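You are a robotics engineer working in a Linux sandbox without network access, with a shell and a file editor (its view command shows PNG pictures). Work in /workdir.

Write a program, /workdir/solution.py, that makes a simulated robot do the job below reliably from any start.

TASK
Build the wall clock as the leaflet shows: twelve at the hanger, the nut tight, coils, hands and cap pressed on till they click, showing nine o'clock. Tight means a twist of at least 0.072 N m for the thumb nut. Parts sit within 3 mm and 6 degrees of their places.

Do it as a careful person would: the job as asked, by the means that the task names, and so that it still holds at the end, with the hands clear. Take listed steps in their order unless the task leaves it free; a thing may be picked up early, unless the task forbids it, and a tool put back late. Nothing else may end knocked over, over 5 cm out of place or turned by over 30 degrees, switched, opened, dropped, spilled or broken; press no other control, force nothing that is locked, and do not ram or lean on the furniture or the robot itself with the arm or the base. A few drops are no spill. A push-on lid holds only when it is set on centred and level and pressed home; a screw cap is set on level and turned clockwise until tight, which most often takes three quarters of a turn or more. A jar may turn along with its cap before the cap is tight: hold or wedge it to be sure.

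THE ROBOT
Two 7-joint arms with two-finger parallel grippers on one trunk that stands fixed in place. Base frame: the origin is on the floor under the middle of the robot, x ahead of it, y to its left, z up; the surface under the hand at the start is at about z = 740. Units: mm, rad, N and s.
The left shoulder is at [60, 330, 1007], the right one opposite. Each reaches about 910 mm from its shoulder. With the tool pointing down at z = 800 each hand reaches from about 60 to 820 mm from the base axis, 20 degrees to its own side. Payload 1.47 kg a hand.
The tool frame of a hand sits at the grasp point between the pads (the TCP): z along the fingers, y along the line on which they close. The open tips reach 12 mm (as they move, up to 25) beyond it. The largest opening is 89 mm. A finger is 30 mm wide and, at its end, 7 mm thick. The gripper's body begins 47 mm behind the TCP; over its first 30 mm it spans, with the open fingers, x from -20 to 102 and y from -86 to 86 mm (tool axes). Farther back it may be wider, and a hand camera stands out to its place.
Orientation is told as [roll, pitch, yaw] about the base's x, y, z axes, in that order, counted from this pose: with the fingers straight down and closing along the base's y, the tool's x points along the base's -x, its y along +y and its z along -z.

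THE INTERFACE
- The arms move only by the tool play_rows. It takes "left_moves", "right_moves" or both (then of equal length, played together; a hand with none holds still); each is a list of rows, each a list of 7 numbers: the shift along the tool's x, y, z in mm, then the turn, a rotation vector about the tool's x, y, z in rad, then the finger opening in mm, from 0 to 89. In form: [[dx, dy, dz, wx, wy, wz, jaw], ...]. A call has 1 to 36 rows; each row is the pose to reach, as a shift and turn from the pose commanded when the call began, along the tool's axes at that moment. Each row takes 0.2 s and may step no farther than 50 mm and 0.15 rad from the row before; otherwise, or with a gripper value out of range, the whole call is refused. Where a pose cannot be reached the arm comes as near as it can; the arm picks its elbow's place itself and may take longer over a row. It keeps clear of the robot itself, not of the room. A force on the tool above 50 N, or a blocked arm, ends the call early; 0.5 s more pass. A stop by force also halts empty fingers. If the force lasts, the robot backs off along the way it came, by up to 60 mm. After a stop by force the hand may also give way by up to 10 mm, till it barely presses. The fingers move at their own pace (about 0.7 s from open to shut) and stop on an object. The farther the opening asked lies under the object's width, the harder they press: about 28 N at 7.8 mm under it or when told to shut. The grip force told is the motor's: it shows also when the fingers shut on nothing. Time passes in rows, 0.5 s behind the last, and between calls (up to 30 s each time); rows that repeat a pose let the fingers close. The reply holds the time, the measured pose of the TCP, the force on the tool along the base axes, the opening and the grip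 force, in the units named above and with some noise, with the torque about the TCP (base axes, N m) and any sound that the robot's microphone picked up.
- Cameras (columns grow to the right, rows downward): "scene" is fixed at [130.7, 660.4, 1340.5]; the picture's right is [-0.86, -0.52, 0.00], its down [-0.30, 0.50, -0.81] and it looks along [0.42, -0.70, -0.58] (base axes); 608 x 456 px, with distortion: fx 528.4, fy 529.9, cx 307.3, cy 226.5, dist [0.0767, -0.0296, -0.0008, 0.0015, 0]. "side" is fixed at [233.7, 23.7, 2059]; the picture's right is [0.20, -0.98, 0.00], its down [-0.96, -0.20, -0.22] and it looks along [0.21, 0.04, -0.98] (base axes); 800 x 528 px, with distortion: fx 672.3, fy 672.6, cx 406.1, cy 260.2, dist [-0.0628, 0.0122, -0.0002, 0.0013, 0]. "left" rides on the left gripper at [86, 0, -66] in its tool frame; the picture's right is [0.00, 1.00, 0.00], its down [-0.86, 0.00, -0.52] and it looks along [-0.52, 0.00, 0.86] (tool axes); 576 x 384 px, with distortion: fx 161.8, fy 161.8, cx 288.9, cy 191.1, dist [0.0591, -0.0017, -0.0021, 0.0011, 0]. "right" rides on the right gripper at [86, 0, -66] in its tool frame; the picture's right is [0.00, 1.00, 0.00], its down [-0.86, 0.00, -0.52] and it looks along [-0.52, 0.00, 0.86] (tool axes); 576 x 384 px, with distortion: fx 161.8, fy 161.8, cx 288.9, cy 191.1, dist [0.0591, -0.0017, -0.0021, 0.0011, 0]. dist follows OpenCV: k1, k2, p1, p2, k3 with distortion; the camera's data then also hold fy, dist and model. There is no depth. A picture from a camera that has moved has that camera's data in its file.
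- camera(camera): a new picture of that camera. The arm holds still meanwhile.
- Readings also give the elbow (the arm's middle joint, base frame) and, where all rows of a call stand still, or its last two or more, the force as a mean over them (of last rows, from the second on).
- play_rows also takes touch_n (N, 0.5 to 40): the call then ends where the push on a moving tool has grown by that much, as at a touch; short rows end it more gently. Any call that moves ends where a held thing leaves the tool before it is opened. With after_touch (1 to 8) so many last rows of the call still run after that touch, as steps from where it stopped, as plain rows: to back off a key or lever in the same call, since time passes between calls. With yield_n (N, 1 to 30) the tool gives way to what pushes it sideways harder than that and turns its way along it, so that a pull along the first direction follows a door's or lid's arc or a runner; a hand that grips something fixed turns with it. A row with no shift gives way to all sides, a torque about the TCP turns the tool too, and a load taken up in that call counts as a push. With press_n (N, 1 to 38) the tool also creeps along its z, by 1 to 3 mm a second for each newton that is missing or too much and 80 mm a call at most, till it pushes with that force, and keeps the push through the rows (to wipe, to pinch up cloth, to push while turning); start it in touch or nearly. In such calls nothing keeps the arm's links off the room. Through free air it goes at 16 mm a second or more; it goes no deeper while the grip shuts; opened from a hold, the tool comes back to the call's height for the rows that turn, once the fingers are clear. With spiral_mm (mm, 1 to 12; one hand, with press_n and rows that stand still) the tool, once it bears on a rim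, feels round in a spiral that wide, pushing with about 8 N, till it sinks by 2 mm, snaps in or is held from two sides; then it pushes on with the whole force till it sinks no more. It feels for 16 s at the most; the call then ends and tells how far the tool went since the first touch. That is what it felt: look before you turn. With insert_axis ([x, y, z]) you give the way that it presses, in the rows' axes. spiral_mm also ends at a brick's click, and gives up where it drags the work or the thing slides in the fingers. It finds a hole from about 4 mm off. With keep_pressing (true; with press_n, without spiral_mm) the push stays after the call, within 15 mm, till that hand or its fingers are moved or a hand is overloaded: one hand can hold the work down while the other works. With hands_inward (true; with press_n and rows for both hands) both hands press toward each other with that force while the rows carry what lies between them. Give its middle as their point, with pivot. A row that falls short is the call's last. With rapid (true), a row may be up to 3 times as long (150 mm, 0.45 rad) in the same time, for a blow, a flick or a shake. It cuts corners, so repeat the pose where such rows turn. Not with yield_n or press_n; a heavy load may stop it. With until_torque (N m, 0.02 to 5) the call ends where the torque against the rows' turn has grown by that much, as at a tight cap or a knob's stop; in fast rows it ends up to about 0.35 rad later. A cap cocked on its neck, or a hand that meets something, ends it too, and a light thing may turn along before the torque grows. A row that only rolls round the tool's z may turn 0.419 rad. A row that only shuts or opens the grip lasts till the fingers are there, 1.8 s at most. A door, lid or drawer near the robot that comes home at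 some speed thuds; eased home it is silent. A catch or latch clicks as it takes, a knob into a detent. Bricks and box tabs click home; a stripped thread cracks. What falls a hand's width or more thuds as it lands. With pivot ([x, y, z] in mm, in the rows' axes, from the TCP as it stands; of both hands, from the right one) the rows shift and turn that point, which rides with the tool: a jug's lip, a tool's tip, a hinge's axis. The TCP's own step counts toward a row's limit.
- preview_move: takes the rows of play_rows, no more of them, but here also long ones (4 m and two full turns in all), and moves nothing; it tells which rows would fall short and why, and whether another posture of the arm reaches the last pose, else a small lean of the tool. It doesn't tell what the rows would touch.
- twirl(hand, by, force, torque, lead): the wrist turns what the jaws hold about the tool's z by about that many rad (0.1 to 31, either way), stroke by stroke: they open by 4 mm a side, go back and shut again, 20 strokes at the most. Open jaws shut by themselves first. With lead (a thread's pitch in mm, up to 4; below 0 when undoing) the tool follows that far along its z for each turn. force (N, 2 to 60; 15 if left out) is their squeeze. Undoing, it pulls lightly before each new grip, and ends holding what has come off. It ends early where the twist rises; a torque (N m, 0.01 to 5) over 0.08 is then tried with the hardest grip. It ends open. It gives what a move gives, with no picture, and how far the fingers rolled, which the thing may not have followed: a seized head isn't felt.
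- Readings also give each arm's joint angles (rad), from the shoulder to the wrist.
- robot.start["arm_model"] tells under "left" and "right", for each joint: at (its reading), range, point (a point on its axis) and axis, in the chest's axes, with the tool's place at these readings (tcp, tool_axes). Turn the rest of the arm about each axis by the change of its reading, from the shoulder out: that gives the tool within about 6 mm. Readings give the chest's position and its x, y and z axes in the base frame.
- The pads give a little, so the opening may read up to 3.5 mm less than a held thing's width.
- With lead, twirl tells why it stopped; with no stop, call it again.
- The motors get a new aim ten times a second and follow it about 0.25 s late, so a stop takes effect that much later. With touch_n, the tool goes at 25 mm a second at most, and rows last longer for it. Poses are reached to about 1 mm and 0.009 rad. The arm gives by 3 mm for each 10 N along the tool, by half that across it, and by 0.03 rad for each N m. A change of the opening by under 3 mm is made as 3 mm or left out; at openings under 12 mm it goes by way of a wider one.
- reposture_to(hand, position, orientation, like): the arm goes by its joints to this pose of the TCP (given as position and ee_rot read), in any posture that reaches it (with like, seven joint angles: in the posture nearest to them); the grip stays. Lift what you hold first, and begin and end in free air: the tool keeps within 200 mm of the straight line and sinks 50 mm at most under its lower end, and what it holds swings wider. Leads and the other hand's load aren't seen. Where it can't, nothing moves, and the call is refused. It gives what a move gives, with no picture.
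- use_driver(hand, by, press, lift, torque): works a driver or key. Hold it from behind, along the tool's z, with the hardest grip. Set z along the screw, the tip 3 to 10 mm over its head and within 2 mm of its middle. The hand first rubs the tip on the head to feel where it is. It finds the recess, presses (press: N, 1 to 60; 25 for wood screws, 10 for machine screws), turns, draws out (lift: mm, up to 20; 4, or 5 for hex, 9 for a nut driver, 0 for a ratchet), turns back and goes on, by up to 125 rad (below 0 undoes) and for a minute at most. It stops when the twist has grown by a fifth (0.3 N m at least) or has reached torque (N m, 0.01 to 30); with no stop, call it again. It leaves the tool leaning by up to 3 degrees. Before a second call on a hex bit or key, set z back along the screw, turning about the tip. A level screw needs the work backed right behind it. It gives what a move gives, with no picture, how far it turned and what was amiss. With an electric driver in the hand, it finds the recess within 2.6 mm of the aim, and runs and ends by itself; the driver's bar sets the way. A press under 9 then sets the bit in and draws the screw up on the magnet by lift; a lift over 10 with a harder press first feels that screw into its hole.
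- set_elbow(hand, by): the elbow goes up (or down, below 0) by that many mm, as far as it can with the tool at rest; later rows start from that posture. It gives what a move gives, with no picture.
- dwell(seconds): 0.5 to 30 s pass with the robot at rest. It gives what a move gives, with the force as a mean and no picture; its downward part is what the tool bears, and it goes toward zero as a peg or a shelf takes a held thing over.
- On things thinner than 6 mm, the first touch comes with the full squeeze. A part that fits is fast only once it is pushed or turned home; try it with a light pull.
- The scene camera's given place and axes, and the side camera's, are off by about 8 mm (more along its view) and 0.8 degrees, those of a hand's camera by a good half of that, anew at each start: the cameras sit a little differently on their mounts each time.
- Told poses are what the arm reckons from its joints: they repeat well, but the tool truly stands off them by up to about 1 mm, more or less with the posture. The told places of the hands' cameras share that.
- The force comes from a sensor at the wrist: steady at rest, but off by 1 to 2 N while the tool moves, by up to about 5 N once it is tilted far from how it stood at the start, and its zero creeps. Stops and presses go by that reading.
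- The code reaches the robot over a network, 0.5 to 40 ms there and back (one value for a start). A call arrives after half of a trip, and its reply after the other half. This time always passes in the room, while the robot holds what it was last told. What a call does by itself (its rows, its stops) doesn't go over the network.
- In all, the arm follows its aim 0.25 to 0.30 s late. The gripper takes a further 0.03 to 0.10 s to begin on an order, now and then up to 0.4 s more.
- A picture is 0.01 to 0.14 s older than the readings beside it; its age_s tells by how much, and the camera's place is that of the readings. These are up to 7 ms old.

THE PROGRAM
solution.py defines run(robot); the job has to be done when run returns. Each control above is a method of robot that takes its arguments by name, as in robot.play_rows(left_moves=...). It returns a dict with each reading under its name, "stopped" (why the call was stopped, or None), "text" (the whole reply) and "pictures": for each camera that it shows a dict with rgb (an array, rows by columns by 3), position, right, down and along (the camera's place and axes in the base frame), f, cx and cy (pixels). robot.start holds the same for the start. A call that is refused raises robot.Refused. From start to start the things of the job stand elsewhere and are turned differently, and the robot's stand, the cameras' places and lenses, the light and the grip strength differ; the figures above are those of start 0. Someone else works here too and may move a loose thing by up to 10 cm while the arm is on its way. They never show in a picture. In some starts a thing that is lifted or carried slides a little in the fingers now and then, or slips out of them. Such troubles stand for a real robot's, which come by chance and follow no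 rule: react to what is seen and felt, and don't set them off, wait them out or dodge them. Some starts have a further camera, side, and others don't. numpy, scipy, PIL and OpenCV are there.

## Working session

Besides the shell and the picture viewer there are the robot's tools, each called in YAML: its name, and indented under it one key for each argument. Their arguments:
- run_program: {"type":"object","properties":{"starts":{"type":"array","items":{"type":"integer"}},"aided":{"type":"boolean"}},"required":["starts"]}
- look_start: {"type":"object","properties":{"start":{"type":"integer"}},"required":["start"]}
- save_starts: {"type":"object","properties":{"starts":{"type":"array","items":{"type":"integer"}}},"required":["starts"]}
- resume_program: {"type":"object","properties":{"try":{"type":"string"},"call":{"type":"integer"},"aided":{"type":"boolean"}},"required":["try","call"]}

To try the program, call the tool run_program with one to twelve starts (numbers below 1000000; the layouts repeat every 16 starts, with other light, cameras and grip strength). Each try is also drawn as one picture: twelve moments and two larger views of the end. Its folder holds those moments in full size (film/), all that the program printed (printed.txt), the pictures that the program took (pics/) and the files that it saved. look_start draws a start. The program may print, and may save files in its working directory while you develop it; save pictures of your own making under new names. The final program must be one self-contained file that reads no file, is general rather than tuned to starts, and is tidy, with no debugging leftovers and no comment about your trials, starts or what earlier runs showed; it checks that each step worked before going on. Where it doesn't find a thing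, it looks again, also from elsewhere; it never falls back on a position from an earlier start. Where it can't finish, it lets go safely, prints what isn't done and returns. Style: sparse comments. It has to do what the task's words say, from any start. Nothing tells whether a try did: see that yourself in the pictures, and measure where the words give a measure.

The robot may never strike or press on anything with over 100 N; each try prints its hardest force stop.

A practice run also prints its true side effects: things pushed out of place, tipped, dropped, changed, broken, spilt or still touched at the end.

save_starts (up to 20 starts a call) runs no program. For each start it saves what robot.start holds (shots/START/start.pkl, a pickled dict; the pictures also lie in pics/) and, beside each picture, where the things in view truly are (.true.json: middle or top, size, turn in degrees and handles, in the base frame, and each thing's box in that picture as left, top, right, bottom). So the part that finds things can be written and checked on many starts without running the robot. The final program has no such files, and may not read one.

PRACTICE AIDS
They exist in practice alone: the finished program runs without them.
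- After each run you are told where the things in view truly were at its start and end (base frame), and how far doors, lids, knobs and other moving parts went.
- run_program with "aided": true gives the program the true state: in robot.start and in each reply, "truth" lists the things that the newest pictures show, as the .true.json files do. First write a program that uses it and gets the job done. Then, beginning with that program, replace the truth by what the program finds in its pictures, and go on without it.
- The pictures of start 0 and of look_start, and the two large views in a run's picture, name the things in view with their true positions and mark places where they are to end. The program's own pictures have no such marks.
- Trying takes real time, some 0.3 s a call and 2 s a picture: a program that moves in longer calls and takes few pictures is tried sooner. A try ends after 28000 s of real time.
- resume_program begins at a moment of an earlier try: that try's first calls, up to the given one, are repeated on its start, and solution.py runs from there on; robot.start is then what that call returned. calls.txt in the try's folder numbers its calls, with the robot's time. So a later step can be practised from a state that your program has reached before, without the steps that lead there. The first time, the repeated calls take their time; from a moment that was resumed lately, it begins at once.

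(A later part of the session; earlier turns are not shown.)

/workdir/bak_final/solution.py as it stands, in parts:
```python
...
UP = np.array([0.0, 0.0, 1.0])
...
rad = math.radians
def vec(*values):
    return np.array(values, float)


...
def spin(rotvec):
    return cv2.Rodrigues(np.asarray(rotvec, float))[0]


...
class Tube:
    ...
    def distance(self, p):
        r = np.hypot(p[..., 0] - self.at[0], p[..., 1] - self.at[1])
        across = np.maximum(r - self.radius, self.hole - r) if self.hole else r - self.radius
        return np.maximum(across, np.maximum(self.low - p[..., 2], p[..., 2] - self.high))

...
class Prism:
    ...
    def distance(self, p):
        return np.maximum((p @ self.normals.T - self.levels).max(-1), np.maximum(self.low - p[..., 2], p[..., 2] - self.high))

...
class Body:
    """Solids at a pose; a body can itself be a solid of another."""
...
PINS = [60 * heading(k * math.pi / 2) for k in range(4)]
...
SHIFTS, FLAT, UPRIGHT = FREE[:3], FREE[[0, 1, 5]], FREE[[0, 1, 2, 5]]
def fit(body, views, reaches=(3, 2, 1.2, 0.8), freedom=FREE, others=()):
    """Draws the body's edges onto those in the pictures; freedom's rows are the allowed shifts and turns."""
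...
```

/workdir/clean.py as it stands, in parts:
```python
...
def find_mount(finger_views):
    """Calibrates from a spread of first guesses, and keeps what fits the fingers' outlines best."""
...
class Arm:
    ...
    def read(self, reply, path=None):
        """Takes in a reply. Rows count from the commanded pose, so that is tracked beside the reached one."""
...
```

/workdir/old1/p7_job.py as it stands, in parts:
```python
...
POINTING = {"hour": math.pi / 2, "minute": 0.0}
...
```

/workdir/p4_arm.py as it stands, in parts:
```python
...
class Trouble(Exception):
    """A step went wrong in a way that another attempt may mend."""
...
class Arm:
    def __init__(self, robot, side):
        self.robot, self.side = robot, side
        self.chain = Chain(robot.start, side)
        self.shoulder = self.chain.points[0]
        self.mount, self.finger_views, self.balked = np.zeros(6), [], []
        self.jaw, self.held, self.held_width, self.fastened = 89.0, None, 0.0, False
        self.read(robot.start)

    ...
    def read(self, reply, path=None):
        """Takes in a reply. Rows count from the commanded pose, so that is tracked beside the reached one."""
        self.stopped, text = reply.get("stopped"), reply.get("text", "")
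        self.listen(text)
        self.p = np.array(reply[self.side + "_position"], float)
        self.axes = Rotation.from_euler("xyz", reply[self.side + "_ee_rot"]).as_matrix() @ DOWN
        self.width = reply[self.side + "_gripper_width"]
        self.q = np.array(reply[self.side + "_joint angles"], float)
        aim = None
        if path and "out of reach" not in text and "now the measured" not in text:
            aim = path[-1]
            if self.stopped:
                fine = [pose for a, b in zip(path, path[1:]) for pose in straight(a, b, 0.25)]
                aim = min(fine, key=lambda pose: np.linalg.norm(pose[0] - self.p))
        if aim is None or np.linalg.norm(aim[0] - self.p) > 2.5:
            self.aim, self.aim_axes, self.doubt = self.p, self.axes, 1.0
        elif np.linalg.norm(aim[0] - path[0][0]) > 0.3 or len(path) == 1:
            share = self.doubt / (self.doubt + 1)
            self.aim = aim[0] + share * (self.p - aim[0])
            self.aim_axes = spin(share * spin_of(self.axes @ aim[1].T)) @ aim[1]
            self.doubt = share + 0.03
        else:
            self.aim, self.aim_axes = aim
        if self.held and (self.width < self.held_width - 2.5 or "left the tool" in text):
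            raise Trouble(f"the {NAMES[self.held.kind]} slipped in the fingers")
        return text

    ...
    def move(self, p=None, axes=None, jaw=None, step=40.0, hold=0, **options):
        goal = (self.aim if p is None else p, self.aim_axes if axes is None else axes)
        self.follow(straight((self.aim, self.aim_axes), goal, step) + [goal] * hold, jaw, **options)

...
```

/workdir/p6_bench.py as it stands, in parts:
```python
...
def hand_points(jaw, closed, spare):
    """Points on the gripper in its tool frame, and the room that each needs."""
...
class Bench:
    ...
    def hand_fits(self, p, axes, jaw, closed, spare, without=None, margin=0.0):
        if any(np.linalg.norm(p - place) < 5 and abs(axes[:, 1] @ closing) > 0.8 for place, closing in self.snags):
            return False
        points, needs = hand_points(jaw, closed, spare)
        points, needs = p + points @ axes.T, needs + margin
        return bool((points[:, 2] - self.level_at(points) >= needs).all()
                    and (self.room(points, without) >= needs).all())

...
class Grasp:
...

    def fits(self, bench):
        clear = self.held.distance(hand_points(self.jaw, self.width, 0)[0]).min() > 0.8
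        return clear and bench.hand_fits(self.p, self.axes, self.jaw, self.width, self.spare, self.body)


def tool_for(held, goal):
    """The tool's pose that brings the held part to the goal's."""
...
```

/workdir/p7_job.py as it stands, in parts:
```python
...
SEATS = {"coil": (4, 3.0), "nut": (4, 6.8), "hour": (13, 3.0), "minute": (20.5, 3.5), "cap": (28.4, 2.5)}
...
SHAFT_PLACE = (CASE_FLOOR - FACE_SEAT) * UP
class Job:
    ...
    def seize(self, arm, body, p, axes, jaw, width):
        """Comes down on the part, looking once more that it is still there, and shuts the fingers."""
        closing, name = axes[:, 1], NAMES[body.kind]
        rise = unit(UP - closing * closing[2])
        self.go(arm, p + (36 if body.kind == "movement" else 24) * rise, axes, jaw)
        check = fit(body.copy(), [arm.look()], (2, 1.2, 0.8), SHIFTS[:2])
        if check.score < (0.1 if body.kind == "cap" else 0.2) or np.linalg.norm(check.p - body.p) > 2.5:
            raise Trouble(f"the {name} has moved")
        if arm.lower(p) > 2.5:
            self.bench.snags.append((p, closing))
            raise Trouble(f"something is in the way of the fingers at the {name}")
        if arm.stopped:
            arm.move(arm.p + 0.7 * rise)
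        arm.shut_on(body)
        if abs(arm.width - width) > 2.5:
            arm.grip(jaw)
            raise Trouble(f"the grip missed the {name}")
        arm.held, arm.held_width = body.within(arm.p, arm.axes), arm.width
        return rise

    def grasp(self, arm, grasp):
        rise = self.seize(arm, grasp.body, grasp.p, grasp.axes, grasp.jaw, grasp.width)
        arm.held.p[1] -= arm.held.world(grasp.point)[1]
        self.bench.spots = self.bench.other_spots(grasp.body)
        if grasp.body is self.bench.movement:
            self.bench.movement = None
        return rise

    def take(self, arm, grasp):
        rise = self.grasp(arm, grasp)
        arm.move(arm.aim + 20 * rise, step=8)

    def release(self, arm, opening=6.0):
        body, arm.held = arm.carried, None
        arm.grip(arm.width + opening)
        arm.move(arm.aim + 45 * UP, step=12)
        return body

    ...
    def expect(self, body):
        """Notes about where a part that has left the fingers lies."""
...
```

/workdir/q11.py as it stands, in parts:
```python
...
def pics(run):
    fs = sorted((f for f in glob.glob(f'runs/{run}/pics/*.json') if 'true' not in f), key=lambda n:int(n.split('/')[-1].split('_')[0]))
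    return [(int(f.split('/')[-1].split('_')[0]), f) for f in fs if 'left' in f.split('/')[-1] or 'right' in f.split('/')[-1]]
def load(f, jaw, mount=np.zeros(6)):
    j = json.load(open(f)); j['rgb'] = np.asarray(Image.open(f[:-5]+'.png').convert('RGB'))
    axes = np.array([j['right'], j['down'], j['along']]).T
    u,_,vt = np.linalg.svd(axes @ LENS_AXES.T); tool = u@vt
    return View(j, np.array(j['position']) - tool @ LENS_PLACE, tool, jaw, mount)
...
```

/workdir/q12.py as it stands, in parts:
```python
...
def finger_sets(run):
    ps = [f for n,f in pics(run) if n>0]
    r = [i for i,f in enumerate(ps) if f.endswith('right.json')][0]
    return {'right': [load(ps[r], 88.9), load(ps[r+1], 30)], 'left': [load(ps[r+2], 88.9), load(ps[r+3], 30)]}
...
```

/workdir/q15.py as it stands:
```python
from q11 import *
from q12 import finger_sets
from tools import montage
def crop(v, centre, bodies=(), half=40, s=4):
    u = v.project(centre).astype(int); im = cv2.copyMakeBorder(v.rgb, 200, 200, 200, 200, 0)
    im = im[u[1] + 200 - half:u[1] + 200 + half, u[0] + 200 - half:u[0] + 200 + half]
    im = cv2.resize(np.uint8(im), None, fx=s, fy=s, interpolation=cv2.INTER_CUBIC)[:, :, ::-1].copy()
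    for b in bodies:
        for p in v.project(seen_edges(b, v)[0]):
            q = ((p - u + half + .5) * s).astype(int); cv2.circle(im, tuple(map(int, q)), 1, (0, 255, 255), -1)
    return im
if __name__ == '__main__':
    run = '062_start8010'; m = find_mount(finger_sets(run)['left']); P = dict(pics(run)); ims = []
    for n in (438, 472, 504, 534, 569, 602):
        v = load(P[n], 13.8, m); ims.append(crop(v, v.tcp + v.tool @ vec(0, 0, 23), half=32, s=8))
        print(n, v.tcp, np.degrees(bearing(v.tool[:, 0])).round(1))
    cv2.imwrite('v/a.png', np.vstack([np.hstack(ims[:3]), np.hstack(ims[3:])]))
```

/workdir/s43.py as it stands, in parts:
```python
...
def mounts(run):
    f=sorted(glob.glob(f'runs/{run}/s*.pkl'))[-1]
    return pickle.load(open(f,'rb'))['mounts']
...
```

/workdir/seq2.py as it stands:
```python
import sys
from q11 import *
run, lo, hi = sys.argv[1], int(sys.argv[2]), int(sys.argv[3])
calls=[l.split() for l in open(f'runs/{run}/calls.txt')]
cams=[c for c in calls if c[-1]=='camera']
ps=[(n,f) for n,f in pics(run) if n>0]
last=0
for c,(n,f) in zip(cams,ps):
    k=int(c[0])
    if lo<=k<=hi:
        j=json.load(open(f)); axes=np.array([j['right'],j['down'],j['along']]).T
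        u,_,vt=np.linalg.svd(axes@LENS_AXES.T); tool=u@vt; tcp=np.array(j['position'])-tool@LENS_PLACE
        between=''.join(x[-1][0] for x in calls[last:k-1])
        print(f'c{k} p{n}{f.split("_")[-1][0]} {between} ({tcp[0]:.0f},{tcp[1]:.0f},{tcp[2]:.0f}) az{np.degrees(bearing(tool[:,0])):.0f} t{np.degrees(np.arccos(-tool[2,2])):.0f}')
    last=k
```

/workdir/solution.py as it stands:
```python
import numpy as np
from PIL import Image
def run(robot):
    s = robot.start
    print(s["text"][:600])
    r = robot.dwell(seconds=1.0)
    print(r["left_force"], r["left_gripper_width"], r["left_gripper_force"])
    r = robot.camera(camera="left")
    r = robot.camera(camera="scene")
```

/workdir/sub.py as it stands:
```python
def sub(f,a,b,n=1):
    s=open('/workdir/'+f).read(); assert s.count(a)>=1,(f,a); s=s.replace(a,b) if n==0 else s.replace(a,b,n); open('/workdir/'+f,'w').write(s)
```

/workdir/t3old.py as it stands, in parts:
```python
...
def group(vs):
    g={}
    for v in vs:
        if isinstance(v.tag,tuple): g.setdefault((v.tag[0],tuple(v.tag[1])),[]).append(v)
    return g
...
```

resume_program:
  try: "066_start9000"
  call: 587

```text
start 9000: the program ran to its end; ended at 1525 s after 3 calls; force stops 0; side effects: ck hour is still touched; ck cap is still touched; picture: runs/067_start9000/film.png
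truly, at the start (base frame, mm): clock movement middle [733.0, 7.0, 776.0], turned 12.0 degrees; pink clock face middle [643.0, 335.0, 768.0], turned -140.0 degrees; hour coil middle [514.0, 9.0, 760.0], turned -94.0 degrees; hour coil middle [548.0, -71.0, 760.0], turned 31.0 degrees; hour coil middle [593.0, 15.0, 760.0], turned -90.0 degrees; hour coil middle [593.0, -45.0, 760.0], turned -90.0 degrees; thumb nut middle [593.0, -105.0, 756.0], turned -90.0 degrees; hour hand middle [631.0, -29.0, 755.0], turned 94.0 degrees; minute hand middle [738.0, -104.0, 755.0], turned -60.0 degrees; pearl cap middle [599.0, -179.0, 746.0], turned -72.0 degrees; clock case middle [621.0, 140.0, 769.0], turned -90.0 degrees; green work board middle [643.0, 140.0, 757.0], turned -90.0 degrees; clock leaflet middle [929.0, 154.0, 873.0], turned -90.0 degrees
truly, at the end (base frame, mm): clock movement middle [599.0, 143.0, 804.0], turned -91.0 degrees; pink clock face middle [607.0, 143.0, 802.0], turned -91.0 degrees; hour coil middle [668.0, 141.0, 808.0], turned -68.0 degrees; hour coil middle [607.0, 82.0, 808.0], turned -21.0 degrees; hour coil middle [608.0, 202.0, 807.0], turned 21.0 degrees; hour coil middle [548.0, 143.0, 808.0], turned 89.0 degrees; thumb nut middle [607.0, 143.0, 804.0], turned -73.0 degrees; hour hand middle [607.0, 155.0, 812.0], turned -92.0 degrees; minute hand middle [627.0, 142.0, 820.0], turned -92.0 degrees; pearl cap middle [586.0, 135.0, 806.0], turned -68.0 degrees; clock case middle [621.0, 142.0, 788.0], turned -91.0 degrees; green work board middle [643.0, 140.0, 757.0], turned -90.0 degrees; clock leaflet middle [929.0, 154.0, 873.0], turned -90.0 degrees
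t: 1523.4
left_position: [587.0, 136.0, 830.7]
left_ee_rot: [0.002, 0.258, -2.791]
left_force: [-0.7, 0.2, -2.7]
left_ft_torque: [-0.04, -0.03, -0.03]
left_gripper_width: 12.9
left_gripper_force: 16.4
left_joint angles: [0.496, 0.372, -0.108, 2.04, -0.257, 0.555, 0.955]
left_elbow: [199.0, 261.2, 1260.8]
right_position: [270.2, -330.1, 1219.9]
right_ee_rot: [0.002, 0.002, 3.14]
right_force: [1.4, -0.2, 0.5]
right_ft_torque: [0.02, 0.22, 0.0]
right_gripper_width: 88.9
right_gripper_force: 0.0
right_joint angles: [0.003, -0.714, -0.002, 1.888, -0.002, 1.967, 0.003]
right_elbow: [-92.2, -330.9, 1
[-0.7, 0.3, -2.7] 12.9 16.4
```

```bash
cd /workdir && cp bak_final/solution_066.py solution.py; cat mk.sh; ls *.py | paste -sd' '; wc -l x5.py; sed -n 13,160p p7_job.py
```

```text
#!/bin/sh
cd /workdir
cat p1_base.py p2_shapes.py p3_view.py p4_arm.py p5_find.py p6_bench.py p6_read.py p7_job.py > clean.py
if [ "$1" = final ]; then cp clean.py solution.py; else cat clean.py $1 dev2.py devlog.py > solution.py; fi
python3 -m py_compile solution.py
ba.py cal0.py cal1.py cal2.py chk.py clean.py core.py dev2.py devlog.py e.py e1.py e2.py e3.py e4.py e5.py f1.py film.py fix1.py fix2.py fix3.py fix4.py fix5.py fix6.py h.py kin.py lay.py lib0.py mkres.py mont.py p1_base.py p2_shapes.py p3_view.py p4_arm.py p5_find.py p6_bench.py p6_read.py p7_job.py probe.py probe_truth.py q1.py q10.py q11.py q12.py q13.py q14.py q15.py q16.py q17.py q18.py q2.py q3.py q4.py q5.py q6.py q7.py q8.py q9.py restore.py s1.py s10.py s11.py s12.py s13.py s14.py s15.py s16.py s17.py s18.py s19.py s2.py s20.py s21.py s22.py s23.py s24.py s25.py s26.py s27.py s28.py s29.py s3.py s30.py s31.py s32.py s33.py s34.py s35.py s36.py s37.py s38.py s39.py s4.py s40.py s41.py s41old.py s42.py s43.py s44.py s45.py s46.py s5.py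 s6.py s7.py s8.py s9.py seq.py seq2.py sheet.py solution.py sub.py t2.py t3.py t3old.py tools.py wrapl.py x1.py x2.py x3.py x4.py x5.py x6.py
20 x5.py
class Job:
    def __init__(self, robot):
        self.robot, self.bench = robot, Bench()
        self.arms = self.left, self.right = Arm(robot, "left"), Arm(robot, "right")
        self.busy, self.offered, self.nut_top, self.misses, self.doubts = None, False, UP, [], 0

    def go(self, arm, p, axes, jaw=None):
        if self.busy not in (None, arm):
            self.park(self.busy)
        self.busy = arm
        arm.travel(p, axes, self.bench.peaks(), jaw)

    def park(self, arm):
        """The last stretch goes by the joints, which keeps the elbow from swinging out."""
        arm.travel(PARKED[arm.side] + vec(170, 0, 0), tool_axes(0), self.bench.peaks())
        arm.fold()

    def nearer(self, place):
        left, right = (apart(place, arm.shoulder) for arm in self.arms)
        return self.left if left < max(700, right + 20) else self.right

    def look_around(self, arm, target, count, offset=0.0, farther=1.0):
        outward = bearing(target - arm.shoulder)
        sides = outward + (np.arange(count) + 0.5 + offset) * 2 * math.pi / count - math.pi
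        poses = [pose for pose in (self.bench.vantage(arm, target, side, farther) for side in sides) if pose]
        poses.sort(key=lambda pose: wrap(bearing(pose[1][:, 0]) - outward),
                   reverse=wrap(bearing(arm.axes[:, 0]) - outward) > 0)
        views = []
        for p, axes in poses if len(poses) > 1 else ():
            self.go(arm, p, axes, 89)
            views.append(arm.look())
        return views

    def look_down(self, arm, eye, azimuth, tilt=0.0):
        for turn in (0, 30, -30, 60, -60, 100, -100):
            axes = tool_axes(azimuth + rad(turn), tilt)
            if arm.chain.posture(eye - axes @ LENS_PLACE, axes) is not None:
                self.go(arm, eye - axes @ LENS_PLACE, axes, 89)
                return [arm.look()]
        return []

    def prepare(self):
        for arm in self.arms[::-1]:
            arm.fold()
        views = self.overview()
        for arm, aside in ((self.right, -440), (self.left, 380)):
            self.go(arm, vec(500, self.bench.board.p[1] + aside, 830), tool_axes(0), 89)
            arm.finger_views = [arm.look()]
            arm.grip(30)
            arm.finger_views.append(arm.look())
            arm.grip(89)
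            arm.mount = find_mount(arm.finger_views)
        for view in views:
            view.set_mount(self.left.mount)
        read_overview(self.bench, views)
        self.sight_face(recalibrate=True)
        self.survey()
        return True

    def overview(self, least=2, ignored=()):
        views = []
        for count, (x, y) in enumerate(OVERVIEW, 1):
            views += self.look_down(self.left, vec(x, y, 1080), 0, rad(35))
            if count >= least and read_overview(self.bench, views, ignored):
                return views
        raise Trouble("the work board, the case or the face isn't in sight")

    def survey(self, wide=False):
        views = []
        for arm in self.arms if self.busy is self.left else self.arms[::-1]:
            for x, y in SURVEY[arm.side] + FARTHER_SURVEY[arm.side] * wide:
                views += self.look_down(arm, self.bench.board.world(vec(x, y, 200)),
                                        rad(70 if arm is self.left else -80))
        read_survey(self.bench, views)

    def confirm(self, body, least):
        """What keeps turning up in the same place may only be hard to see, so a little less is asked each time."""
        self.doubts = self.doubts + 1 if body.score < least * 0.9 ** min(self.doubts, 3) else 0
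        if self.doubts:
            self.overview()
            raise Trouble(f"the {NAMES[body.kind]} isn't where it was seen")

    def sight_face(self, recalibrate=False):
        arm, face = self.left, self.bench.face
        views = self.look_around(arm, face.world(4 * UP), 4, farther=1.25)
        dial = find_dial(face, views) if views else Body("dial", face.p)
        self.confirm(dial, 0.28)
        if recalibrate and dial.tilt < rad(3):
            level = min((TABLE, BOARD_TOP, BOARD_TOP + NEST_PLACE[2]), key=lambda level: abs(level - dial.p[2]))
            dial = Body("dial", vec(*dial.p[:2], level), spin(UP * dial.yaw))
            arm.mount = calibrate(arm.mount, arm.finger_views, dial, views)
            fit(dial, views, (1.5, 1, 0.8))
        face.p, face.axes = dial.p, dial.axes

    def sight_case(self):
        case, others = self.bench.case, [self.bench.movement] if self.bench.movement else []
        views = self.look_around(self.left, case.p + 20 * UP, 4, farther=1.15)
        self.confirm(fit(slide(case, views, grid(8, 1), others), views, freedom=FLAT, others=others), 0.2)
        return views

    def sight_post(self, pin):
        """Measures where the clock stands, from around one of its pins or else its shaft."""
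        clock = self.bench.face
        views = self.look_around(self.left, clock.world(22 * UP if pin is None else pin + 8 * UP), 3)
        self.confirm(fit(slide(clock, views, grid(5, 1)), views, (2.5, 1.5, 1), FLAT), 0.2)
        return Body("shaft", clock.world(SHAFT_PLACE)) if pin is None else Body("pin", clock.world(pin)), views

    def leads(self, kind, sweep):
        """Places where such a part may lie; those that have led to nothing come last."""
        if kind == "movement":
            return [self.bench.movement.middle] if self.bench.movement else []

        def doubt(spot):
            return spot.unlike[kind] + 2 * sum(missed == kind and apart(spot.p, place) < 15
                                               for missed, place in self.misses)

        likely = sorted((spot for spot in self.bench.spots if spot.unlike[kind] < 4 + 1.5 * sweep), key=doubt)
        return [spot.p for spot in likely[:1 + 2 * sweep]]

    def find(self, kind):
        for sweep in range(4):
            if sweep and kind == "movement":
                self.overview(len(OVERVIEW), [place for missed, place in self.misses if missed == kind and sweep == 2])
            elif sweep:
                self.survey(wide=sweep > 1)
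            for place in self.leads(kind, sweep):
                self.misses.append((kind, place))
                body = self.examine(kind, place, sweep)
                if body:
                    self.misses.pop()
                    return body
        raise Unfinished(f"no {NAMES[kind]} was found")

    def examine(self, kind, place, sweep):
        bench, arm, views = self.bench, self.nearer(place), []
        for count, offset, sure in ((4, 0.0, 1.0 if kind == "cap" else 0.46), (3, 0.2, 0.0)):
            target = vec(*place[:2], bench.level_at(place) + 5)
            views += self.look_around(arm, target, count, offset, 1.3 if kind == "movement" else 1.0)
            places = views and ([place] if kind == "movement" else update_spots(bench, views, kind, place))
            if not places:
                return None
            poses = next(filter(None, (identify(bench, kind, place, views, sweep) for place in places)), None)
            place = poses[0].middle if poses else places[0]
            if poses and poses[0].score > sure:
                if kind == "movement":
                    bench.movement = poses[0]
                return self.feel_cap(poses) if kind == "cap" and poses[0].tilt < rad(100) else poses[0]
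        return None
```

```bash
cd /workdir && cat dev2.py devlog.py mkres.py; cat x6.py | head -50
```

```text
import time as _time, traceback as _tb, functools as _ft
np.set_printoptions(precision=2, suppress=True, linewidth=200)
_G = {}
_KIND = {'coil': 'hour coil', 'nut': 'thumb nut', 'cap': 'pearl cap', 'hour': 'hour hand', 'minute': 'minute hand', 'movement': 'clock movement', 'dial': 'pink clock face', 'face': 'pink clock face', 'case': 'clock case', 'board': 'green work board'}
_CTR = {'coil': (0, 0, 8.2), 'nut': (0, 0, 4), 'cap': (0, 0, 5.7), 'hour': (12.5, 0, 3.5), 'minute': (20, 0, 3.5), 'movement': (-8, 0, 24.3), 'dial': (0, 0, 6.4), 'face': (0, 0, 6.4), 'case': (13, 0, 17), 'board': (0, 0, 5)}
_YAW = {'hour': 180, 'minute': 90, 'movement': 90, 'dial': 90, 'face': 90}
def _say(*a):
    r = _G['r']; print('  #%d t%.0f' % (r.n, r.last.get('t', 0)), *a, flush=True); print('   >>>', *a, file=r.log, flush=True)
def _desc(b):
    if b is None: return 'None'
    s = '%s p%s yaw %.1f tilt %.0f sc %.2f' % (b.kind, b.p.round(1), math.degrees(b.yaw), math.degrees(b.tilt), b.score)
    ts = [t for t in _G['r'].truth.values() if t['name'] == _KIND.get(b.kind)]
    if ts:
        c = b.world(vec(*_CTR[b.kind])); t = min(ts, key=lambda t: np.linalg.norm(c - t['centre']))
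        s += ' | err %s T%d' % ((c - t['centre']).round(1), t['tilt'])
        if b.kind in _YAW: s += ' dyaw %.1f' % wrap(math.degrees(b.yaw) - t['yaw'] - _YAW[b.kind], 360)
    return s
def _spy(owner, name, show, tag=True):
    f = owner[name] if isinstance(owner, dict) else getattr(owner, name)
    @_ft.wraps(f)
    def g(*a, **k):
        r = _G['r']; old = r.tag; t0 = _time.process_time()
        if tag: r.tag = (name, next((x if isinstance(x, str) else x.kind for x in a if isinstance(x, (str, Body))), ''), r.n)
        try: out = f(*a, **k)
        finally: r.tag = old
        if show:
            text = show(out, *a, **k)
            if text: _say(name, text, '[%.1fs]' % (_time.process_time() - t0))
        return out
    if isinstance(owner, dict): owner[name] = g
    else: setattr(owner, name, g)
def _grasp(g): return 'None' if not g else 'az %.0f lean %.0f x_up %.2f pt %s jaw %.0f' % (math.degrees(bearing(g.axes[:, 0])), math.degrees(math.acos(-g.axes[2, 2] * .99999)), g.axes[2, 0], g.held.world(g.point).round(1), g.jaw)
def _state(j):
    _pickle.dump(dict(bench=_flat(j.bench), mounts={a.side: a.mount for a in (j.left, j.right)}), open('s%03d.pkl' % _G['r'].n, 'wb'))
def _flat(b):
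    f = lambda x: None if x is None else (x.kind, x.p, x.axes, [f(s) for s in x.solids if isinstance(s, Body)])
    return dict(board=f(b.board), case=f(b.case), face=f(b.face), movement=f(b.movement), face_on=b.face_on, movement_in=b.movement_in, spots=[(s.p, 0, s.unlike) for s in b.spots])
_g = globals()
_spy(Job, 'overview', lambda o, j, *a: _state(j) or ' / '.join(_desc(b) for b in (j.bench.board, j.bench.case, j.bench.face, j.bench.movement)))
_spy(Job, 'prepare', lambda o, j: 'mounts %s %s' % (j.left.mount * [1, 1, 1, 100, 100, 100], j.right.mount * [1, 1, 1, 100, 100, 100]))
_spy(Job, 'survey', lambda o, j, **k: _state(j) or ' '.join('%s(%d,%d,%d|%.1f)' % (min(s.unlike, key=s.unlike.get), *s.p, min(s.unlike.values())) for s in j.bench.spots))
_spy(Job, 'sight_face', lambda o, j, **k: _state(j) or _desc(j.bench.face))
_spy(Job, 'confirm', lambda o, j, b, l: '%s %.2f' % (b.kind, b.score), False)
_spy(Job, 'sight_case', lambda o, j: _state(j) or _desc(j.bench.case))
_spy(Job, 'sight_post', lambda o, j, *a: _state(j) or '%s clock %s' % (_desc(o[0]), _desc(j.bench.face)))
_spy(Job, 'examine', lambda o, j, k, p, s: _state(j) or '%s at %s -> %s' % (k, p.round(), _desc(o)))
_spy(_g, 'locate', lambda o, *a: _desc(o[0]), False)
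_spy(Job, 'feel_cap', lambda o, j, ps: '%s <- tilt %.0f' % (_desc(o), math.degrees(ps[0].tilt)))
_spy(_g, 'on_post', lambda o, k, s, *a: '%s off %s' % (_desc(o), o and (o.p - s).round(1)), False)
_spy(_g, 'plan_fitting', lambda o, *a, **k: _grasp(o), False)
_spy(_g, 'plan_ferry', lambda o, *a: '%s %s' % (o and o[0].side, _grasp(o and o[1])), False)
_spy(_g, 'plan_laying', lambda o, b, a, s: 'None' if o is None else '%s z_axis %s -> %s' % (o[0].round(1), o[1][:, 2], _desc(a.held.riding(*o))), False)
_spy(_g, 'held_as_seen', lambda o, b, v: 'expected %s seen %s' % (b.p.round(1), _desc(o)), False)
_spy(Job, 'seize', lambda o, j, a, *r: '%s width %.1f' % (a.side, a.width))
_spy(Job, 'hover', lambda o, j, *a: _state(j) or '%s' % o.round(1))
_spy(Job, 'ease_in', lambda o, j, p, *a: 'off %s' % (j.left.p - p).round(1))
_spy(Job, 'push_home', lambda o, j, g: 'fastened %s' % j.left.fastened)
_spy(Job, 'screw_down', lambda o, j, g: 'fastened %s' % j.left.fastened)
_spy(Job, 'tighten', lambda o, j, *a: 'done')
_spy(Job, 'set_hand', lambda o, j, *a: 'fastened %s' % j.left.fastened)
_spy(Job, 'roll', lambda o, j, c, a, l, x: '%s %s -> %s stopped %s' % (a.side, l[0].round(1), l[-1].round(1), a.stopped))
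_spy(Job, 'drag', lambda o, j, c, a, l, x: '%s %s -> %s stopped %s' % (a.side, l[0].round(1), l[-1].round(1), a.stopped))
_spy(Job, 'recover', lambda o, j: 'done')
_spy(Job, 'fit_movement', lambda o, j: '%s %s' % (o, _desc(j.bench.movement)), False)
_spy(Arm, 'press', lambda o, a, f: '%s fastened %s foot %s F %s' % (f, a.fastened, a.held and a.carried.p.round(1), ''), False)
_spy(Arm, 'lower', lambda o, a, p, *r, **k: (a.held or a.width < 6) and 'short %.2f foot %s F %s' % (o, a.held and a.carried.p.round(1), ''), False)
_fit0 = fit
def fit(body, views, *a, **k):
    p0 = body.p.copy(); out = _fit0(body, views, *a, **k)
    if len(views) == 1: _say('  fit1', out.kind, 'shift', (out.p - p0).round(1), 'tool', (views[0].tool.T @ (out.p - p0)).round(1), 'sc %.2f' % out.score)
    return out
_run0 = run
def run(robot):
    _G['r'] = robot
    import builtins, sys
    keep = open('out.txt', 'w')
    def tee(*a, file=None, flush=False):
        builtins.print(*a, file=file or keep, flush=True)
        if file is None and not str(a[0]).startswith('  #'): builtins.print('#%d' % robot.n, *a)
    _g['print'] = tee
    try: _run0(robot)
    except Exception: print(_tb.format_exc())
    _say('END')
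_init0 = Job.__init__
def _init(s, r): _init0(s, r); _G['job'] = s
Job.__init__ = _init
_has0 = held_as_seen
def held_as_seen(body, view):
    b = _G['job'].bench; ref = b.face if b.face_on else b.case
    chk = _fit0(ref.copy(), [view], (3, 2, 1.2, 0.8), SHIFTS[:2], [body])
    _say('  refcheck', ref.kind, (chk.p - ref.p).round(1), '%.2f' % chk.score)
    return _has0(body, view)


import pickle as _pickle
_ARM_MODEL = {'left': {'at': [0.47176, -0.10681, 0.03508, 2.03174, 0.00401, 1.21632, -2.63597], 'range': [[-3.05433, 3.05433], [-2.02458, 2.05949], [-3.05433, 3.05433], [-0.05236, 3.15905], [-3.05433, 3.05433], [-1.65806, 3.10669], [-3.05433, 3.05433]], 'point': [[60.0, 330.0, 0.0], [60.0, 330.0, 0.0], [32.2, 344.2, 291.3], [77.8, 318.8, 296.9], [382.3, 150.0, 250.8], [382.3, 150.0, 250.8], [448.8, 113.2, 153.8]], 'axis': [[0.0, 0.0, -1.0], [0.4545, 0.8908, 0.0], [0.0949, -0.0484, -0.9943], [0.4853, 0.8743, 0.0037], [-0.8207, 0.454, 0.3469], [0.4841, 0.875, 0.0], [-0.0002, 0.0001, 1.0]], 'slides': [False, False, False, False, False, False, False], 'tcp': [448.8, 113.2, 4.0], 'tool_axes': [[-1.0, -0.0003, -0.0002], [-0.0003, 1.0, -0.0001], [0.0002, -0.0001, -1.0]]}, 'right': {'at': [1.71636, -0.81629, -1.17286, 2.0272, -0.73775, 1.52193, -2.4014], 'range': [[-3.05433, 3.05433], [-2.02458, 2.05949], [-3.05433, 3.05433], [-0.05236, 3.15905], [-3.05433, 3.05433], [-1.65806, 3.10669], [-3.05433, 3.05433]], 'point': [[60.0, -330.0, 0.0], [60.0, -330.0, 0.0], [91.0, -541.2, 200.7], [136.8, -520.4, 215.5], [426.7, -326.3, 256.2], [426.7, -326.3, 256.2], [482.8, -275.1, 159.2]], 'axis': [[0.0, 0.0, 1.0], [-0.9894, -0.1451, 0.0], [0.1057, -0.7209, 0.685], [-0.475, 0.5686, 0.6716], [0.7376, 0.6735, -0.0485], [-0.6743, 0.7385, -0.0002], [0.0003, 0.0001, -1.0]], 'slides': [False,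 False, False, False, False, False, False], 'tcp': [482.9, -275.1, 9.4], 'tool_axes': [[-1.0, 0.0001, -0.0003], [0.0001, 1.0, 0.0001], [0.0003, 0.0001, -1.0]]}}
class _Log:
    def __init__(s, robot):
        s._r = robot; s.start = dict(robot.start); s.start.setdefault('arm_model', _ARM_MODEL); s.Refused = robot.Refused; s.n = 0; s.tag = None; s.last = robot.start; s.k = 0; s.log = open('log.txt', 'w'); s.truth = {}
    def __getattr__(s, name):
        f = getattr(s._r, name)
        def call(**kw):
            r = f(**kw); s.n += 1
            if r.get('truth'):
                names = {t['name'] for t in r['truth']}
                s.truth = {k: t for k, t in s.truth.items() if t['name'] not in names}
                s.truth.update({(t['name'], tuple(t['centre'])): t for t in r['truth']})
            if name == 'camera':
                s.k += 1
                _pickle.dump(dict(s.last, pictures=r['pictures'], truth=r.get('truth'), tag=s.tag), open('c%03d.pkl' % s.n, 'wb'))
                print(s.n, 'camera', kw['camera'], s.tag, file=s.log); return r
            if 'left_position' in r: s.last = r
            short = ' '.join('%s=%s' % (k.replace('_moves', ''), np.round(v, 2).tolist() if isinstance(v, (list, float)) and 'moves' not in k else v if 'moves' not in k else (len(v), [round(x, 2) for x in v[-1]])) for k, v in kw.items() if k != 'like')
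            std = ('t:', 'left_', 'right_', 'chest', 'left joints', 'right joints')
            extra = [l for l in r['text'].split('\n') if not l.split(':')[0].endswith(('position', 'rot', 'force', 'torque', 'width', 'angles', 'elbow', 'axes', 'z of', 'truth')) and not l.startswith('t:')]
            side = 'right' if ('right_moves' in kw or 'right' in (kw.get('hand'), kw.get('camera'))) else 'left'
            print(s.n, name, short, '->', r.get('t'), *[r.get(side + k) for k in ('_position', '_ee_rot', '_force', '_ft_torque', '_gripper_width', '_gripper_force')], extra, file=s.log, flush=True)
            return r
        return call
_run = run
def run(robot):
    _run(_Log(robot))
import sys,base64
d=base64.b64encode(open(sys.argv[1],'rb').read()).decode()
s=open('/workdir/restore.py').read().replace("pickle.load(open(path, 'rb'))","pickle.loads(__import__('base64').b64decode(path))")
open('/workdir/x5.py','w').write(s+'''

def run(robot):
    job = Job(robot); restore(job, %r)
    for kind in %r: job.attempt(job.fit_small, kind)
    job.finish()
'''%(d,sys.argv[2].split(',')))


import random as _random
_put0, _done6 = Job.put_on, {}
def _put_on(self, goals, h):
    kind = goals[0].kind
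    rng = _done6.setdefault('rng', _random.Random(int(self.robot.start['left_position'][0] * 1000)))
    if kind in POINTING and kind not in _done6:
        _done6[kind] = off = rng.choice((5.5, 8, 14, 25)) * rng.choice((1, -1))
        _say('TESTASKEW', kind, off)
        goals = [Body(kind, g.p, spin(UP * (g.yaw + rad(off)))) for g in goals]
    return _put0(self, goals, h)
Job.put_on = _put_on
```

```bash
cd /workdir && cat restore.py; ls runs/*/log.txt | wc -l; python3 - <<'E'
import glob,re,numpy as np
out={}
for f in sorted(glob.glob('/workdir/runs/0[3-5]*/log.txt')):
    L=open(f).read().split('\n')
    def force(l):
        m=re.search(r'-> [\d.]+ \[[^\]]*\] \[[^\]]*\] \[([^\]]*)\]',l)
        return None if not m else np.array(eval(m.group(1)))
    for i,l in enumerate(L):
        if " camera " in l and "('seize'" in l:
            kind=re.search(r"\('seize', '(\w*)'",l).group(1)
            a=force(L[i-1])
            j=next((j for j in range(i,min(i+12,len(L))) if '>>> seize' in L[j]),None)
            if j is None or a is None: continue
            m=re.search(r'=\((\d+), \[([^\]]*)\]',L[j+1])
            b=force(L[j+1])
            if b is None or not m or 'play_rows' not in L[j+1]: continue
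            row=np.array(eval(m.group(2)))
            if abs(np.linalg.norm(row[:3])-20)<1 or kind=='dial': out.setdefault(kind,[]).append(a[2]-b[2])
for k,v in out.items():
    v=np.array(v); print(k,len(v),'mean %.2f sd %.2f min %.1f max %.1f'%(v.mean(),v.std(),v.min(),v.max()))
E
```

```text
def restore(job, path):
    import pickle
    st = pickle.load(open(path, 'rb')); b = st['bench']; bench = job.bench
    def mk(x):
        if x is None: return None
        body = Body(x[0], x[1], x[2]); body.solids = body.solids + [mk(s) for s in x[3]]; return body
    bench.board, bench.case, bench.face, bench.movement = (mk(b[k]) for k in ('board', 'case', 'face', 'movement'))
    bench.face_on, bench.movement_in = b['face_on'], b['movement_in']
    for p, _, unlike in b['spots']:
        s = Spot(p); s.unlike = unlike; bench.spots.append(s)
    for arm in job.arms: arm.mount = st['mounts'][arm.side]
    job.busy = job.left
144
minute 150 mean 0.16 sd 0.23 min -0.4 max 0.8
hour 121 mean 0.18 sd 0.22 min -0.5 max 0.7
movement 106 mean 0.64 sd 0.24 min 0.1 max 1.4
dial 62 mean 0.85 sd 0.24 min 0.3 max 1.5
coil 231 mean 0.19 sd 0.22 min -0.3 max 0.8
nut 90 mean 0.38 sd 0.26 min -0.4 max 1.2
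cap 55 mean 0.17 sd 0.21 min -0.2 max 0.6
```

```bash
cd /workdir && python3 - <<'E'
from sub import sub
sub('p6_bench.py', '''    def fits(self, bench):
        clear = self.held.distance(hand_points(self.jaw, self.width, 0)[0]).min() > 0.8
        return clear and bench.hand_fits(self.p, self.axes, self.jaw, self.width, self.spare, self.body)
''', '''    def fits(self, bench):
        """The open fingers have to pass the part, and as they shut they may catch nothing else."""
        clear = self.held.distance(hand_points(self.jaw, self.width, 0)[0]).min() > 0.8
        return clear and all(bench.hand_fits(self.p, self.axes, jaw, self.width, spare, self.body)
                             for jaw, spare in ((self.jaw, self.spare), (self.width, min(self.spare, 0))))
''')
sub('p4_arm.py', '''        self.width = reply[self.side + "_gripper_width"]
''', '''        self.width, self.load = reply[self.side + "_gripper_width"], -reply[self.side + "_force"][2]
''')
sub('p4_arm.py', '''        self.jaw, self.held, self.held_width, self.fastened = 89.0, None, 0.0, False
''', '''        self.jaw, self.held, self.held_width, self.tare, self.fastened = 89.0, None, 0.0, 0.0, False
''')
sub('p7_job.py', '''            raise Trouble(f"the {name} has moved")
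''', '''            raise Trouble(f"the {name} has moved")
        arm.tare = arm.load
''')
sub('p7_job.py', '''        rise = self.grasp(arm, grasp)
        arm.move(arm.aim + 20 * rise, step=8)
''', '''        rise = self.grasp(arm, grasp)
        arm.move(arm.aim + 20 * rise, step=8, hold=3)
        if self.bench.face_on and arm.load > arm.tare + 1.4:
            self.bench.snags.append((grasp.p, grasp.axes[:, 1]))
            arm.move(arm.aim - 20 * rise, step=3)
            self.expect(self.release(arm))
            raise Trouble("the whole clock comes up with the fingers")
''')
E
./mk.sh final; awk 'length>120' solution.py | wc -l
cat > q19.py <<'E'
from q15 import *
import pickle
run='066_start9000'; fs=finger_sets(run); mounts={s:find_mount(v) for s,v in fs.items()}
P=dict(pics(run))
views=[load(P[n],89,mounts['left']) for n in (589,591,593)]
posts=[Body("pin",pin) for pin in PINS]+[Body("shaft",SHAFT_PLACE)]
face=Body('face',vec(607,141.5,776),spin(UP*rad(-1)))
parts=[('coil',pin+SEATS['coil'][0]*UP,np.eye(3),[]) for pin in PINS]+[(k,SEATS[k][0]*UP,spin(UP*POINTING.get(k,0)),[]) for k in ('nut','hour','minute')]
flat=[(b.kind,b.p,b.axes,[]) for b in posts]+parts
face.solids=face.solids+[Body(k,p,a) for k,p,a,_ in flat]
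fit(face,views,(2.5,1.5,1),FLAT); print(face.p,np.degrees(face.yaw),face.score)
st=dict(mounts=mounts,bench=dict(board=('board',vec(643,140,752),np.eye(3),[]),case=('case',vec(*face.p[:2],752),face.axes,[]),face=('face',face.p,face.axes,flat),movement=None,face_on=True,movement_in=True,spots=[]))
pickle.dump(st,open('st9000.pkl','wb'))
E
python3 q19.py; python3 mkres.py st9000.pkl cap && ./mk.sh x5.py
```

```text
0
[607.04 141.26 776.  ] -0.9012569803783621 0.3803003136037751
```

resume_program:
  try: "066_start9000"
  call: 531

```text
start 9000: the program ran to its end; ended at 1708 s after 129 calls; force stops 0; side effects: none; picture: runs/068_start9000/film.png
truly, at the start (base frame, mm): clock movement middle [733.0, 7.0, 776.0], turned 12.0 degrees; pink clock face middle [643.0, 335.0, 768.0], turned -140.0 degrees; hour coil middle [514.0, 9.0, 760.0], turned -94.0 degrees; hour coil middle [548.0, -71.0, 760.0], turned 31.0 degrees; hour coil middle [593.0, 15.0, 760.0], turned -90.0 degrees; hour coil middle [593.0, -45.0, 760.0], turned -90.0 degrees; thumb nut middle [593.0, -105.0, 756.0], turned -90.0 degrees; hour hand middle [631.0, -29.0, 755.0], turned 94.0 degrees; minute hand middle [738.0, -104.0, 755.0], turned -60.0 degrees; pearl cap middle [599.0, -179.0, 746.0], turned -72.0 degrees; clock case middle [621.0, 140.0, 769.0], turned -90.0 degrees; green work board middle [643.0, 140.0, 757.0], turned -90.0 degrees; clock leaflet middle [929.0, 154.0, 873.0], turned -90.0 degrees
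truly, at the end (base frame, mm): clock movement middle [598.0, 141.0, 785.0], turned -90.0 degrees; pink clock face middle [606.0, 141.0, 782.0], turned -90.0 degrees; hour coil middle [667.0, 141.0, 788.0], turned -67.0 degrees; hour coil middle [607.0, 80.0, 788.0], turned -20.0 degrees; hour coil middle [607.0, 200.0, 788.0], turned 22.0 degrees; hour coil middle [547.0, 140.0, 788.0], turned 90.0 degrees; thumb nut middle [606.0, 141.0, 784.0], turned -72.0 degrees; hour hand middle [606.0, 153.0, 793.0], turned -91.0 degrees; minute hand middle [626.0, 141.0, 801.0], turned -91.0 degrees; pearl cap middle [606.0, 141.0, 810.0], turned -164.0 degrees
```

```bash
cd /workdir && cut -c1-170 runs/068_start9000/out.txt | grep -v "fit1\|locate\|confirm" | head -50; grep -A1 ">>> seize" runs/068_start9000/log.txt | grep play_rows | cut -c1-220
```

```text
  #6 t1404 sight_post shaft p[606.  141.1 760. ] yaw 0.0 tilt 0 sc 0.00 clock face p[606.  141.1 776. ] yaw -0.7 tilt 0 sc 0.39 [0.6s]
  #24 t1438 survey coil(581,134,780|2.5) cap(636,55,752|2.9) [4.8s]
  #42 t1486 examine cap at [582. 134. 780.] -> cap p[579.7 132.9 788.7] yaw -123.9 tilt 120 sc 0.54 [7.4s]
  #42 t1486 plan_fitting None [0.0s]
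  #42 t1486 plan_ferry left az 20 lean 30 x_up -0.50 pt [11.5  0.  21.4] jaw 25 [1.9s]
  #47 t1503 seize left width 12.9 [0.1s]
  #48 t1505 plan_laying [550.8  17.8 780.3] z_axis [ 0.15 -0.09 -0.98] -> cap p[558.9  12.6 760.5] yaw -96.9 tilt 80 sc 0.00 [0.0s]
  #50 t1515 lower short -0.53 foot [559.1  13.3 759.5] F  [0.0s]
  #70 t1558 examine cap at [563.  11. 752.] -> cap p[587.    2.8 759.4] yaw 110.5 tilt 105 sc 0.74 [5.3s]
  #70 t1558 plan_fitting None [0.0s]
  #74 t1577 roll left [576.9   6.  786.1] -> [598.8  -1.1 786.1] stopped None [0.0s]
  #93 t1634 lower short 4.49 foot None F  [0.0s]
  #96 t1642 lower short 3.29 foot None F  [0.0s]
  #97 t1644 feel_cap cap p[593.   -0.5 752. ] yaw -7.3 tilt 0 sc 0.71 <- tilt 0 [0.0s]
  #97 t1644 examine cap at [593.   1. 752.] -> cap p[593.   -0.5 752. ] yaw -7.3 tilt 0 sc 0.71 [5.3s]
  #97 t1644 plan_fitting az -30 lean 0 x_up 0.00 pt [ 0.   0.  21.5] jaw 25 [0.1s]
  #102 t1652 seize left width 12.5 [0.1s]
  #105 t1658   refcheck face [ 0.4 -0.2  0. ] 0.38
  #105 t1658 held_as_seen expected [605.5 141.2 816.2] seen cap p[605.5 141.2 817.7] yaw -15.8 tilt 0 sc 0.00 [0.0s]
  #106 t1658 hover [605.5 141.1 829.2] [0.2s]
  #107 t1662 lower short 3.45 foot [605.6 141.3 806.4] F  [0.0s]
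  #107 t1662 ease_in off [-0.2  0.2  2. ] [0.0s]
  #111 t1668 press 22.0 fastened False foot [605.1 141.2 803.1] F  [0.0s]
  #115 t1676 lower short 0.02 foot None F  [0.0s]
  #118 t1681 press 32.0 fastened True foot None F  [0.0s]
  #119 t1682 push_home fastened True [0.0s]
  #125 t1697 sight_post shaft p[606. 141. 760.] yaw 0.0 tilt 0 sc 0.00 clock face p[606. 141. 776.] yaw -0.5 tilt 0 sc 0.38 [0.5s]
  #125 t1697 on_post cap p[605.9 141.  804.4] yaw 15.6 tilt 0 sc 0.73 off [-0.1  0.   0. ] [0.0s]
  #129 t1708 END
48 play_rows left=(6, [-10.02, -0.03, -17.31, 0.0, 0.0, 0.0, 11.5]) -> 1504.8 [584.6, 134.3, 830.1] [-0.002, -0.525, -2.792] [-0.1, -0.7, 1.3] [0.13, -0.11, -0.06] 12.9 28.0 []
103 play_rows left=(6, [0.02, -0.01, -20.0, 0.0, 0.0, 0.0, 11.1]) -> 1654.0 [593.3, -0.5, 798.1] [-0.002, 0.003, 2.62] [-0.3, 0.3, 0.8] [-0.04, -0.05, -0.01] 12.5 28.0 []
```

```bash
cd /workdir && cat x5.py > x7.py && cat >> x7.py <<'E'

_f0 = Grasp.fits
def _fits(self, bench):
    if bench.snags: return _f0(self, bench)
    clear = self.held.distance(hand_points(self.jaw, self.width, 0)[0]).min() > 0.8
    return clear and bench.hand_fits(self.p, self.axes, self.jaw, self.width, self.spare, self.body)
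Grasp.fits = _fits
E
./mk.sh x7.py
```

```text
(no output)
```

resume_program:
  try: "066_start9000"
  call: 531

```text
start 9000: the program ran to its end; ended at 1765 s after 153 calls; force stops 0; side effects: none; picture: runs/069_start9000/film.png
truly, at the start (base frame, mm): clock movement middle [733.0, 7.0, 776.0], turned 12.0 degrees; pink clock face middle [643.0, 335.0, 768.0], turned -140.0 degrees; hour coil middle [514.0, 9.0, 760.0], turned -94.0 degrees; hour coil middle [548.0, -71.0, 760.0], turned 31.0 degrees; hour coil middle [593.0, 15.0, 760.0], turned -90.0 degrees; hour coil middle [593.0, -45.0, 760.0], turned -90.0 degrees; thumb nut middle [593.0, -105.0, 756.0], turned -90.0 degrees; hour hand middle [631.0, -29.0, 755.0], turned 94.0 degrees; minute hand middle [738.0, -104.0, 755.0], turned -60.0 degrees; pearl cap middle [599.0, -179.0, 746.0], turned -72.0 degrees; clock case middle [621.0, 140.0, 769.0], turned -90.0 degrees; green work board middle [643.0, 140.0, 757.0], turned -90.0 degrees; clock leaflet middle [929.0, 154.0, 873.0], turned -90.0 degrees
truly, at the end (base frame, mm): pink clock face middle [607.0, 143.0, 782.0], turned -91.0 degrees; hour coil middle [668.0, 141.0, 788.0], turned -68.0 degrees; hour coil middle [607.0, 82.0, 788.0], turned -21.0 degrees; hour coil middle [609.0, 202.0, 788.0], turned 21.0 degrees; hour coil middle [548.0, 143.0, 788.0], turned 89.0 degrees; thumb nut middle [607.0, 143.0, 784.0], turned -73.0 degrees; hour hand middle [607.0, 155.0, 793.0], turned -92.0 degrees; minute hand middle [627.0, 142.0, 801.0], turned -92.0 degrees; pearl cap middle [607.0, 143.0, 810.0], turned -128.0 degrees
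#51 Once more, as the whole clock comes up with the fingers
```

```bash
cd /workdir && cut -c1-170 runs/069_start9000/out.txt | grep -v "fit1\|locate\|confirm" | head -14; grep -A4 ">>> seize" runs/069_start9000/log.txt | grep play_rows | cut -c1-220 | head -4; ./mk.sh final; python3 seq2.py 066_start9003 1 600 | awk '{print}' | wc -l; ls runs/066_start9003; grep -n -i "stop\|force" runs/066_start9003/calls.txt | head
```

```text
  #6 t1404 sight_post shaft p[606.1 141.2 760. ] yaw 0.0 tilt 0 sc 0.00 clock face p[606.1 141.2 776. ] yaw -0.7 tilt 0 sc 0.40 [0.5s]
  #24 t1437 survey coil(582,134,780|2.5) cap(636,55,752|2.9) [4.6s]
  #42 t1485 examine cap at [582. 134. 780.] -> cap p[579.7 133.  788.7] yaw -123.9 tilt 120 sc 0.53 [7.2s]
  #42 t1485 plan_fitting None [0.0s]
  #42 t1485 plan_ferry left az 20 lean 15 x_up 0.26 pt [-10.    0.   22.9] jaw 25 [1.7s]
  #47 t1501 seize left width 12.9 [0.1s]
Once more, as the whole clock comes up with the fingers
  #52 t1509 recover done [0.0s]
  #58 t1523 sight_post shaft p[607.2 142.3 760. ] yaw 0.0 tilt 0 sc 0.00 clock face p[607.2 142.3 776. ] yaw -0.8 tilt 0 sc 0.40 [0.5s]
  #72 t1554 examine cap at [584. 135. 780.] -> cap p[581.1 134.  787.5] yaw -110.5 tilt 105 sc 0.54 [7.2s]
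  #72 t1554 plan_fitting None [0.0s]
  #72 t1554 plan_ferry left az 18 lean 15 x_up -0.26 pt [10.  -0.  21.4] jaw 25 [2.2s]
  #77 t1573 seize left width 12.9 [0.1s]
  #78 t1574 plan_laying [551.4  17.4 780.3] z_axis [ 0.15 -0.09 -0.98] -> cap p[558.8  12.6 759.9] yaw -94.6 tilt 80 sc 0.00 [0.0s]
48 play_rows left=(6, [5.19, 0.02, -19.31, 0.0, 0.0, 0.0, 11.5]) -> 1502.7 [587.5, 135.8, 830.9] [-0.003, 0.258, -2.793] [-0.8, 0.4, -2.8] [-0.07, -0.04, -0.03] 12.9 16.1 []
49 play_rows left=(7, [-5.18, -0.01, 19.32, 0.0, 0.0, 0.0, 11.5]) -> 1504.7 [587.6, 135.6, 811.7] [-0.003, 0.258, -2.794] [-0.4, -0.9, -1.5] [-0.02, 0.0, -0.04] 12.9 15.8 []
50 play_rows left=(3, [0.0, 0.0, 0.0, 0.0, 0.0, 0.0, 18.9]) -> 1506.0 [587.5, 135.8, 810.7] [-0.003, 0.258, -2.794] [-0.7, 0.3, 0.8] [-0.03, -0.08, -0.03] 18.2 0.1 []
51 play_rows left=(4, [11.63, -0.01, -43.47, 0.0, 0.0, 0.0, 18.9]) -> 1507.4 [587.3, 135.2, 856.1] [-0.002, 0.258, -2.794] [-0.5, 0.3, 0.8] [-0.04, -0.05, -0.01] 18.2 0.0 []
163
calls.txt
film
film.png
pics
printed.txt
solution.py
```

```bash
cd /workdir && sed -i 's/arm.load > arm.tare + 1.4/arm.load > arm.tare + 1.8/' p7_job.py && ./mk.sh
```

```text
(no output)
```

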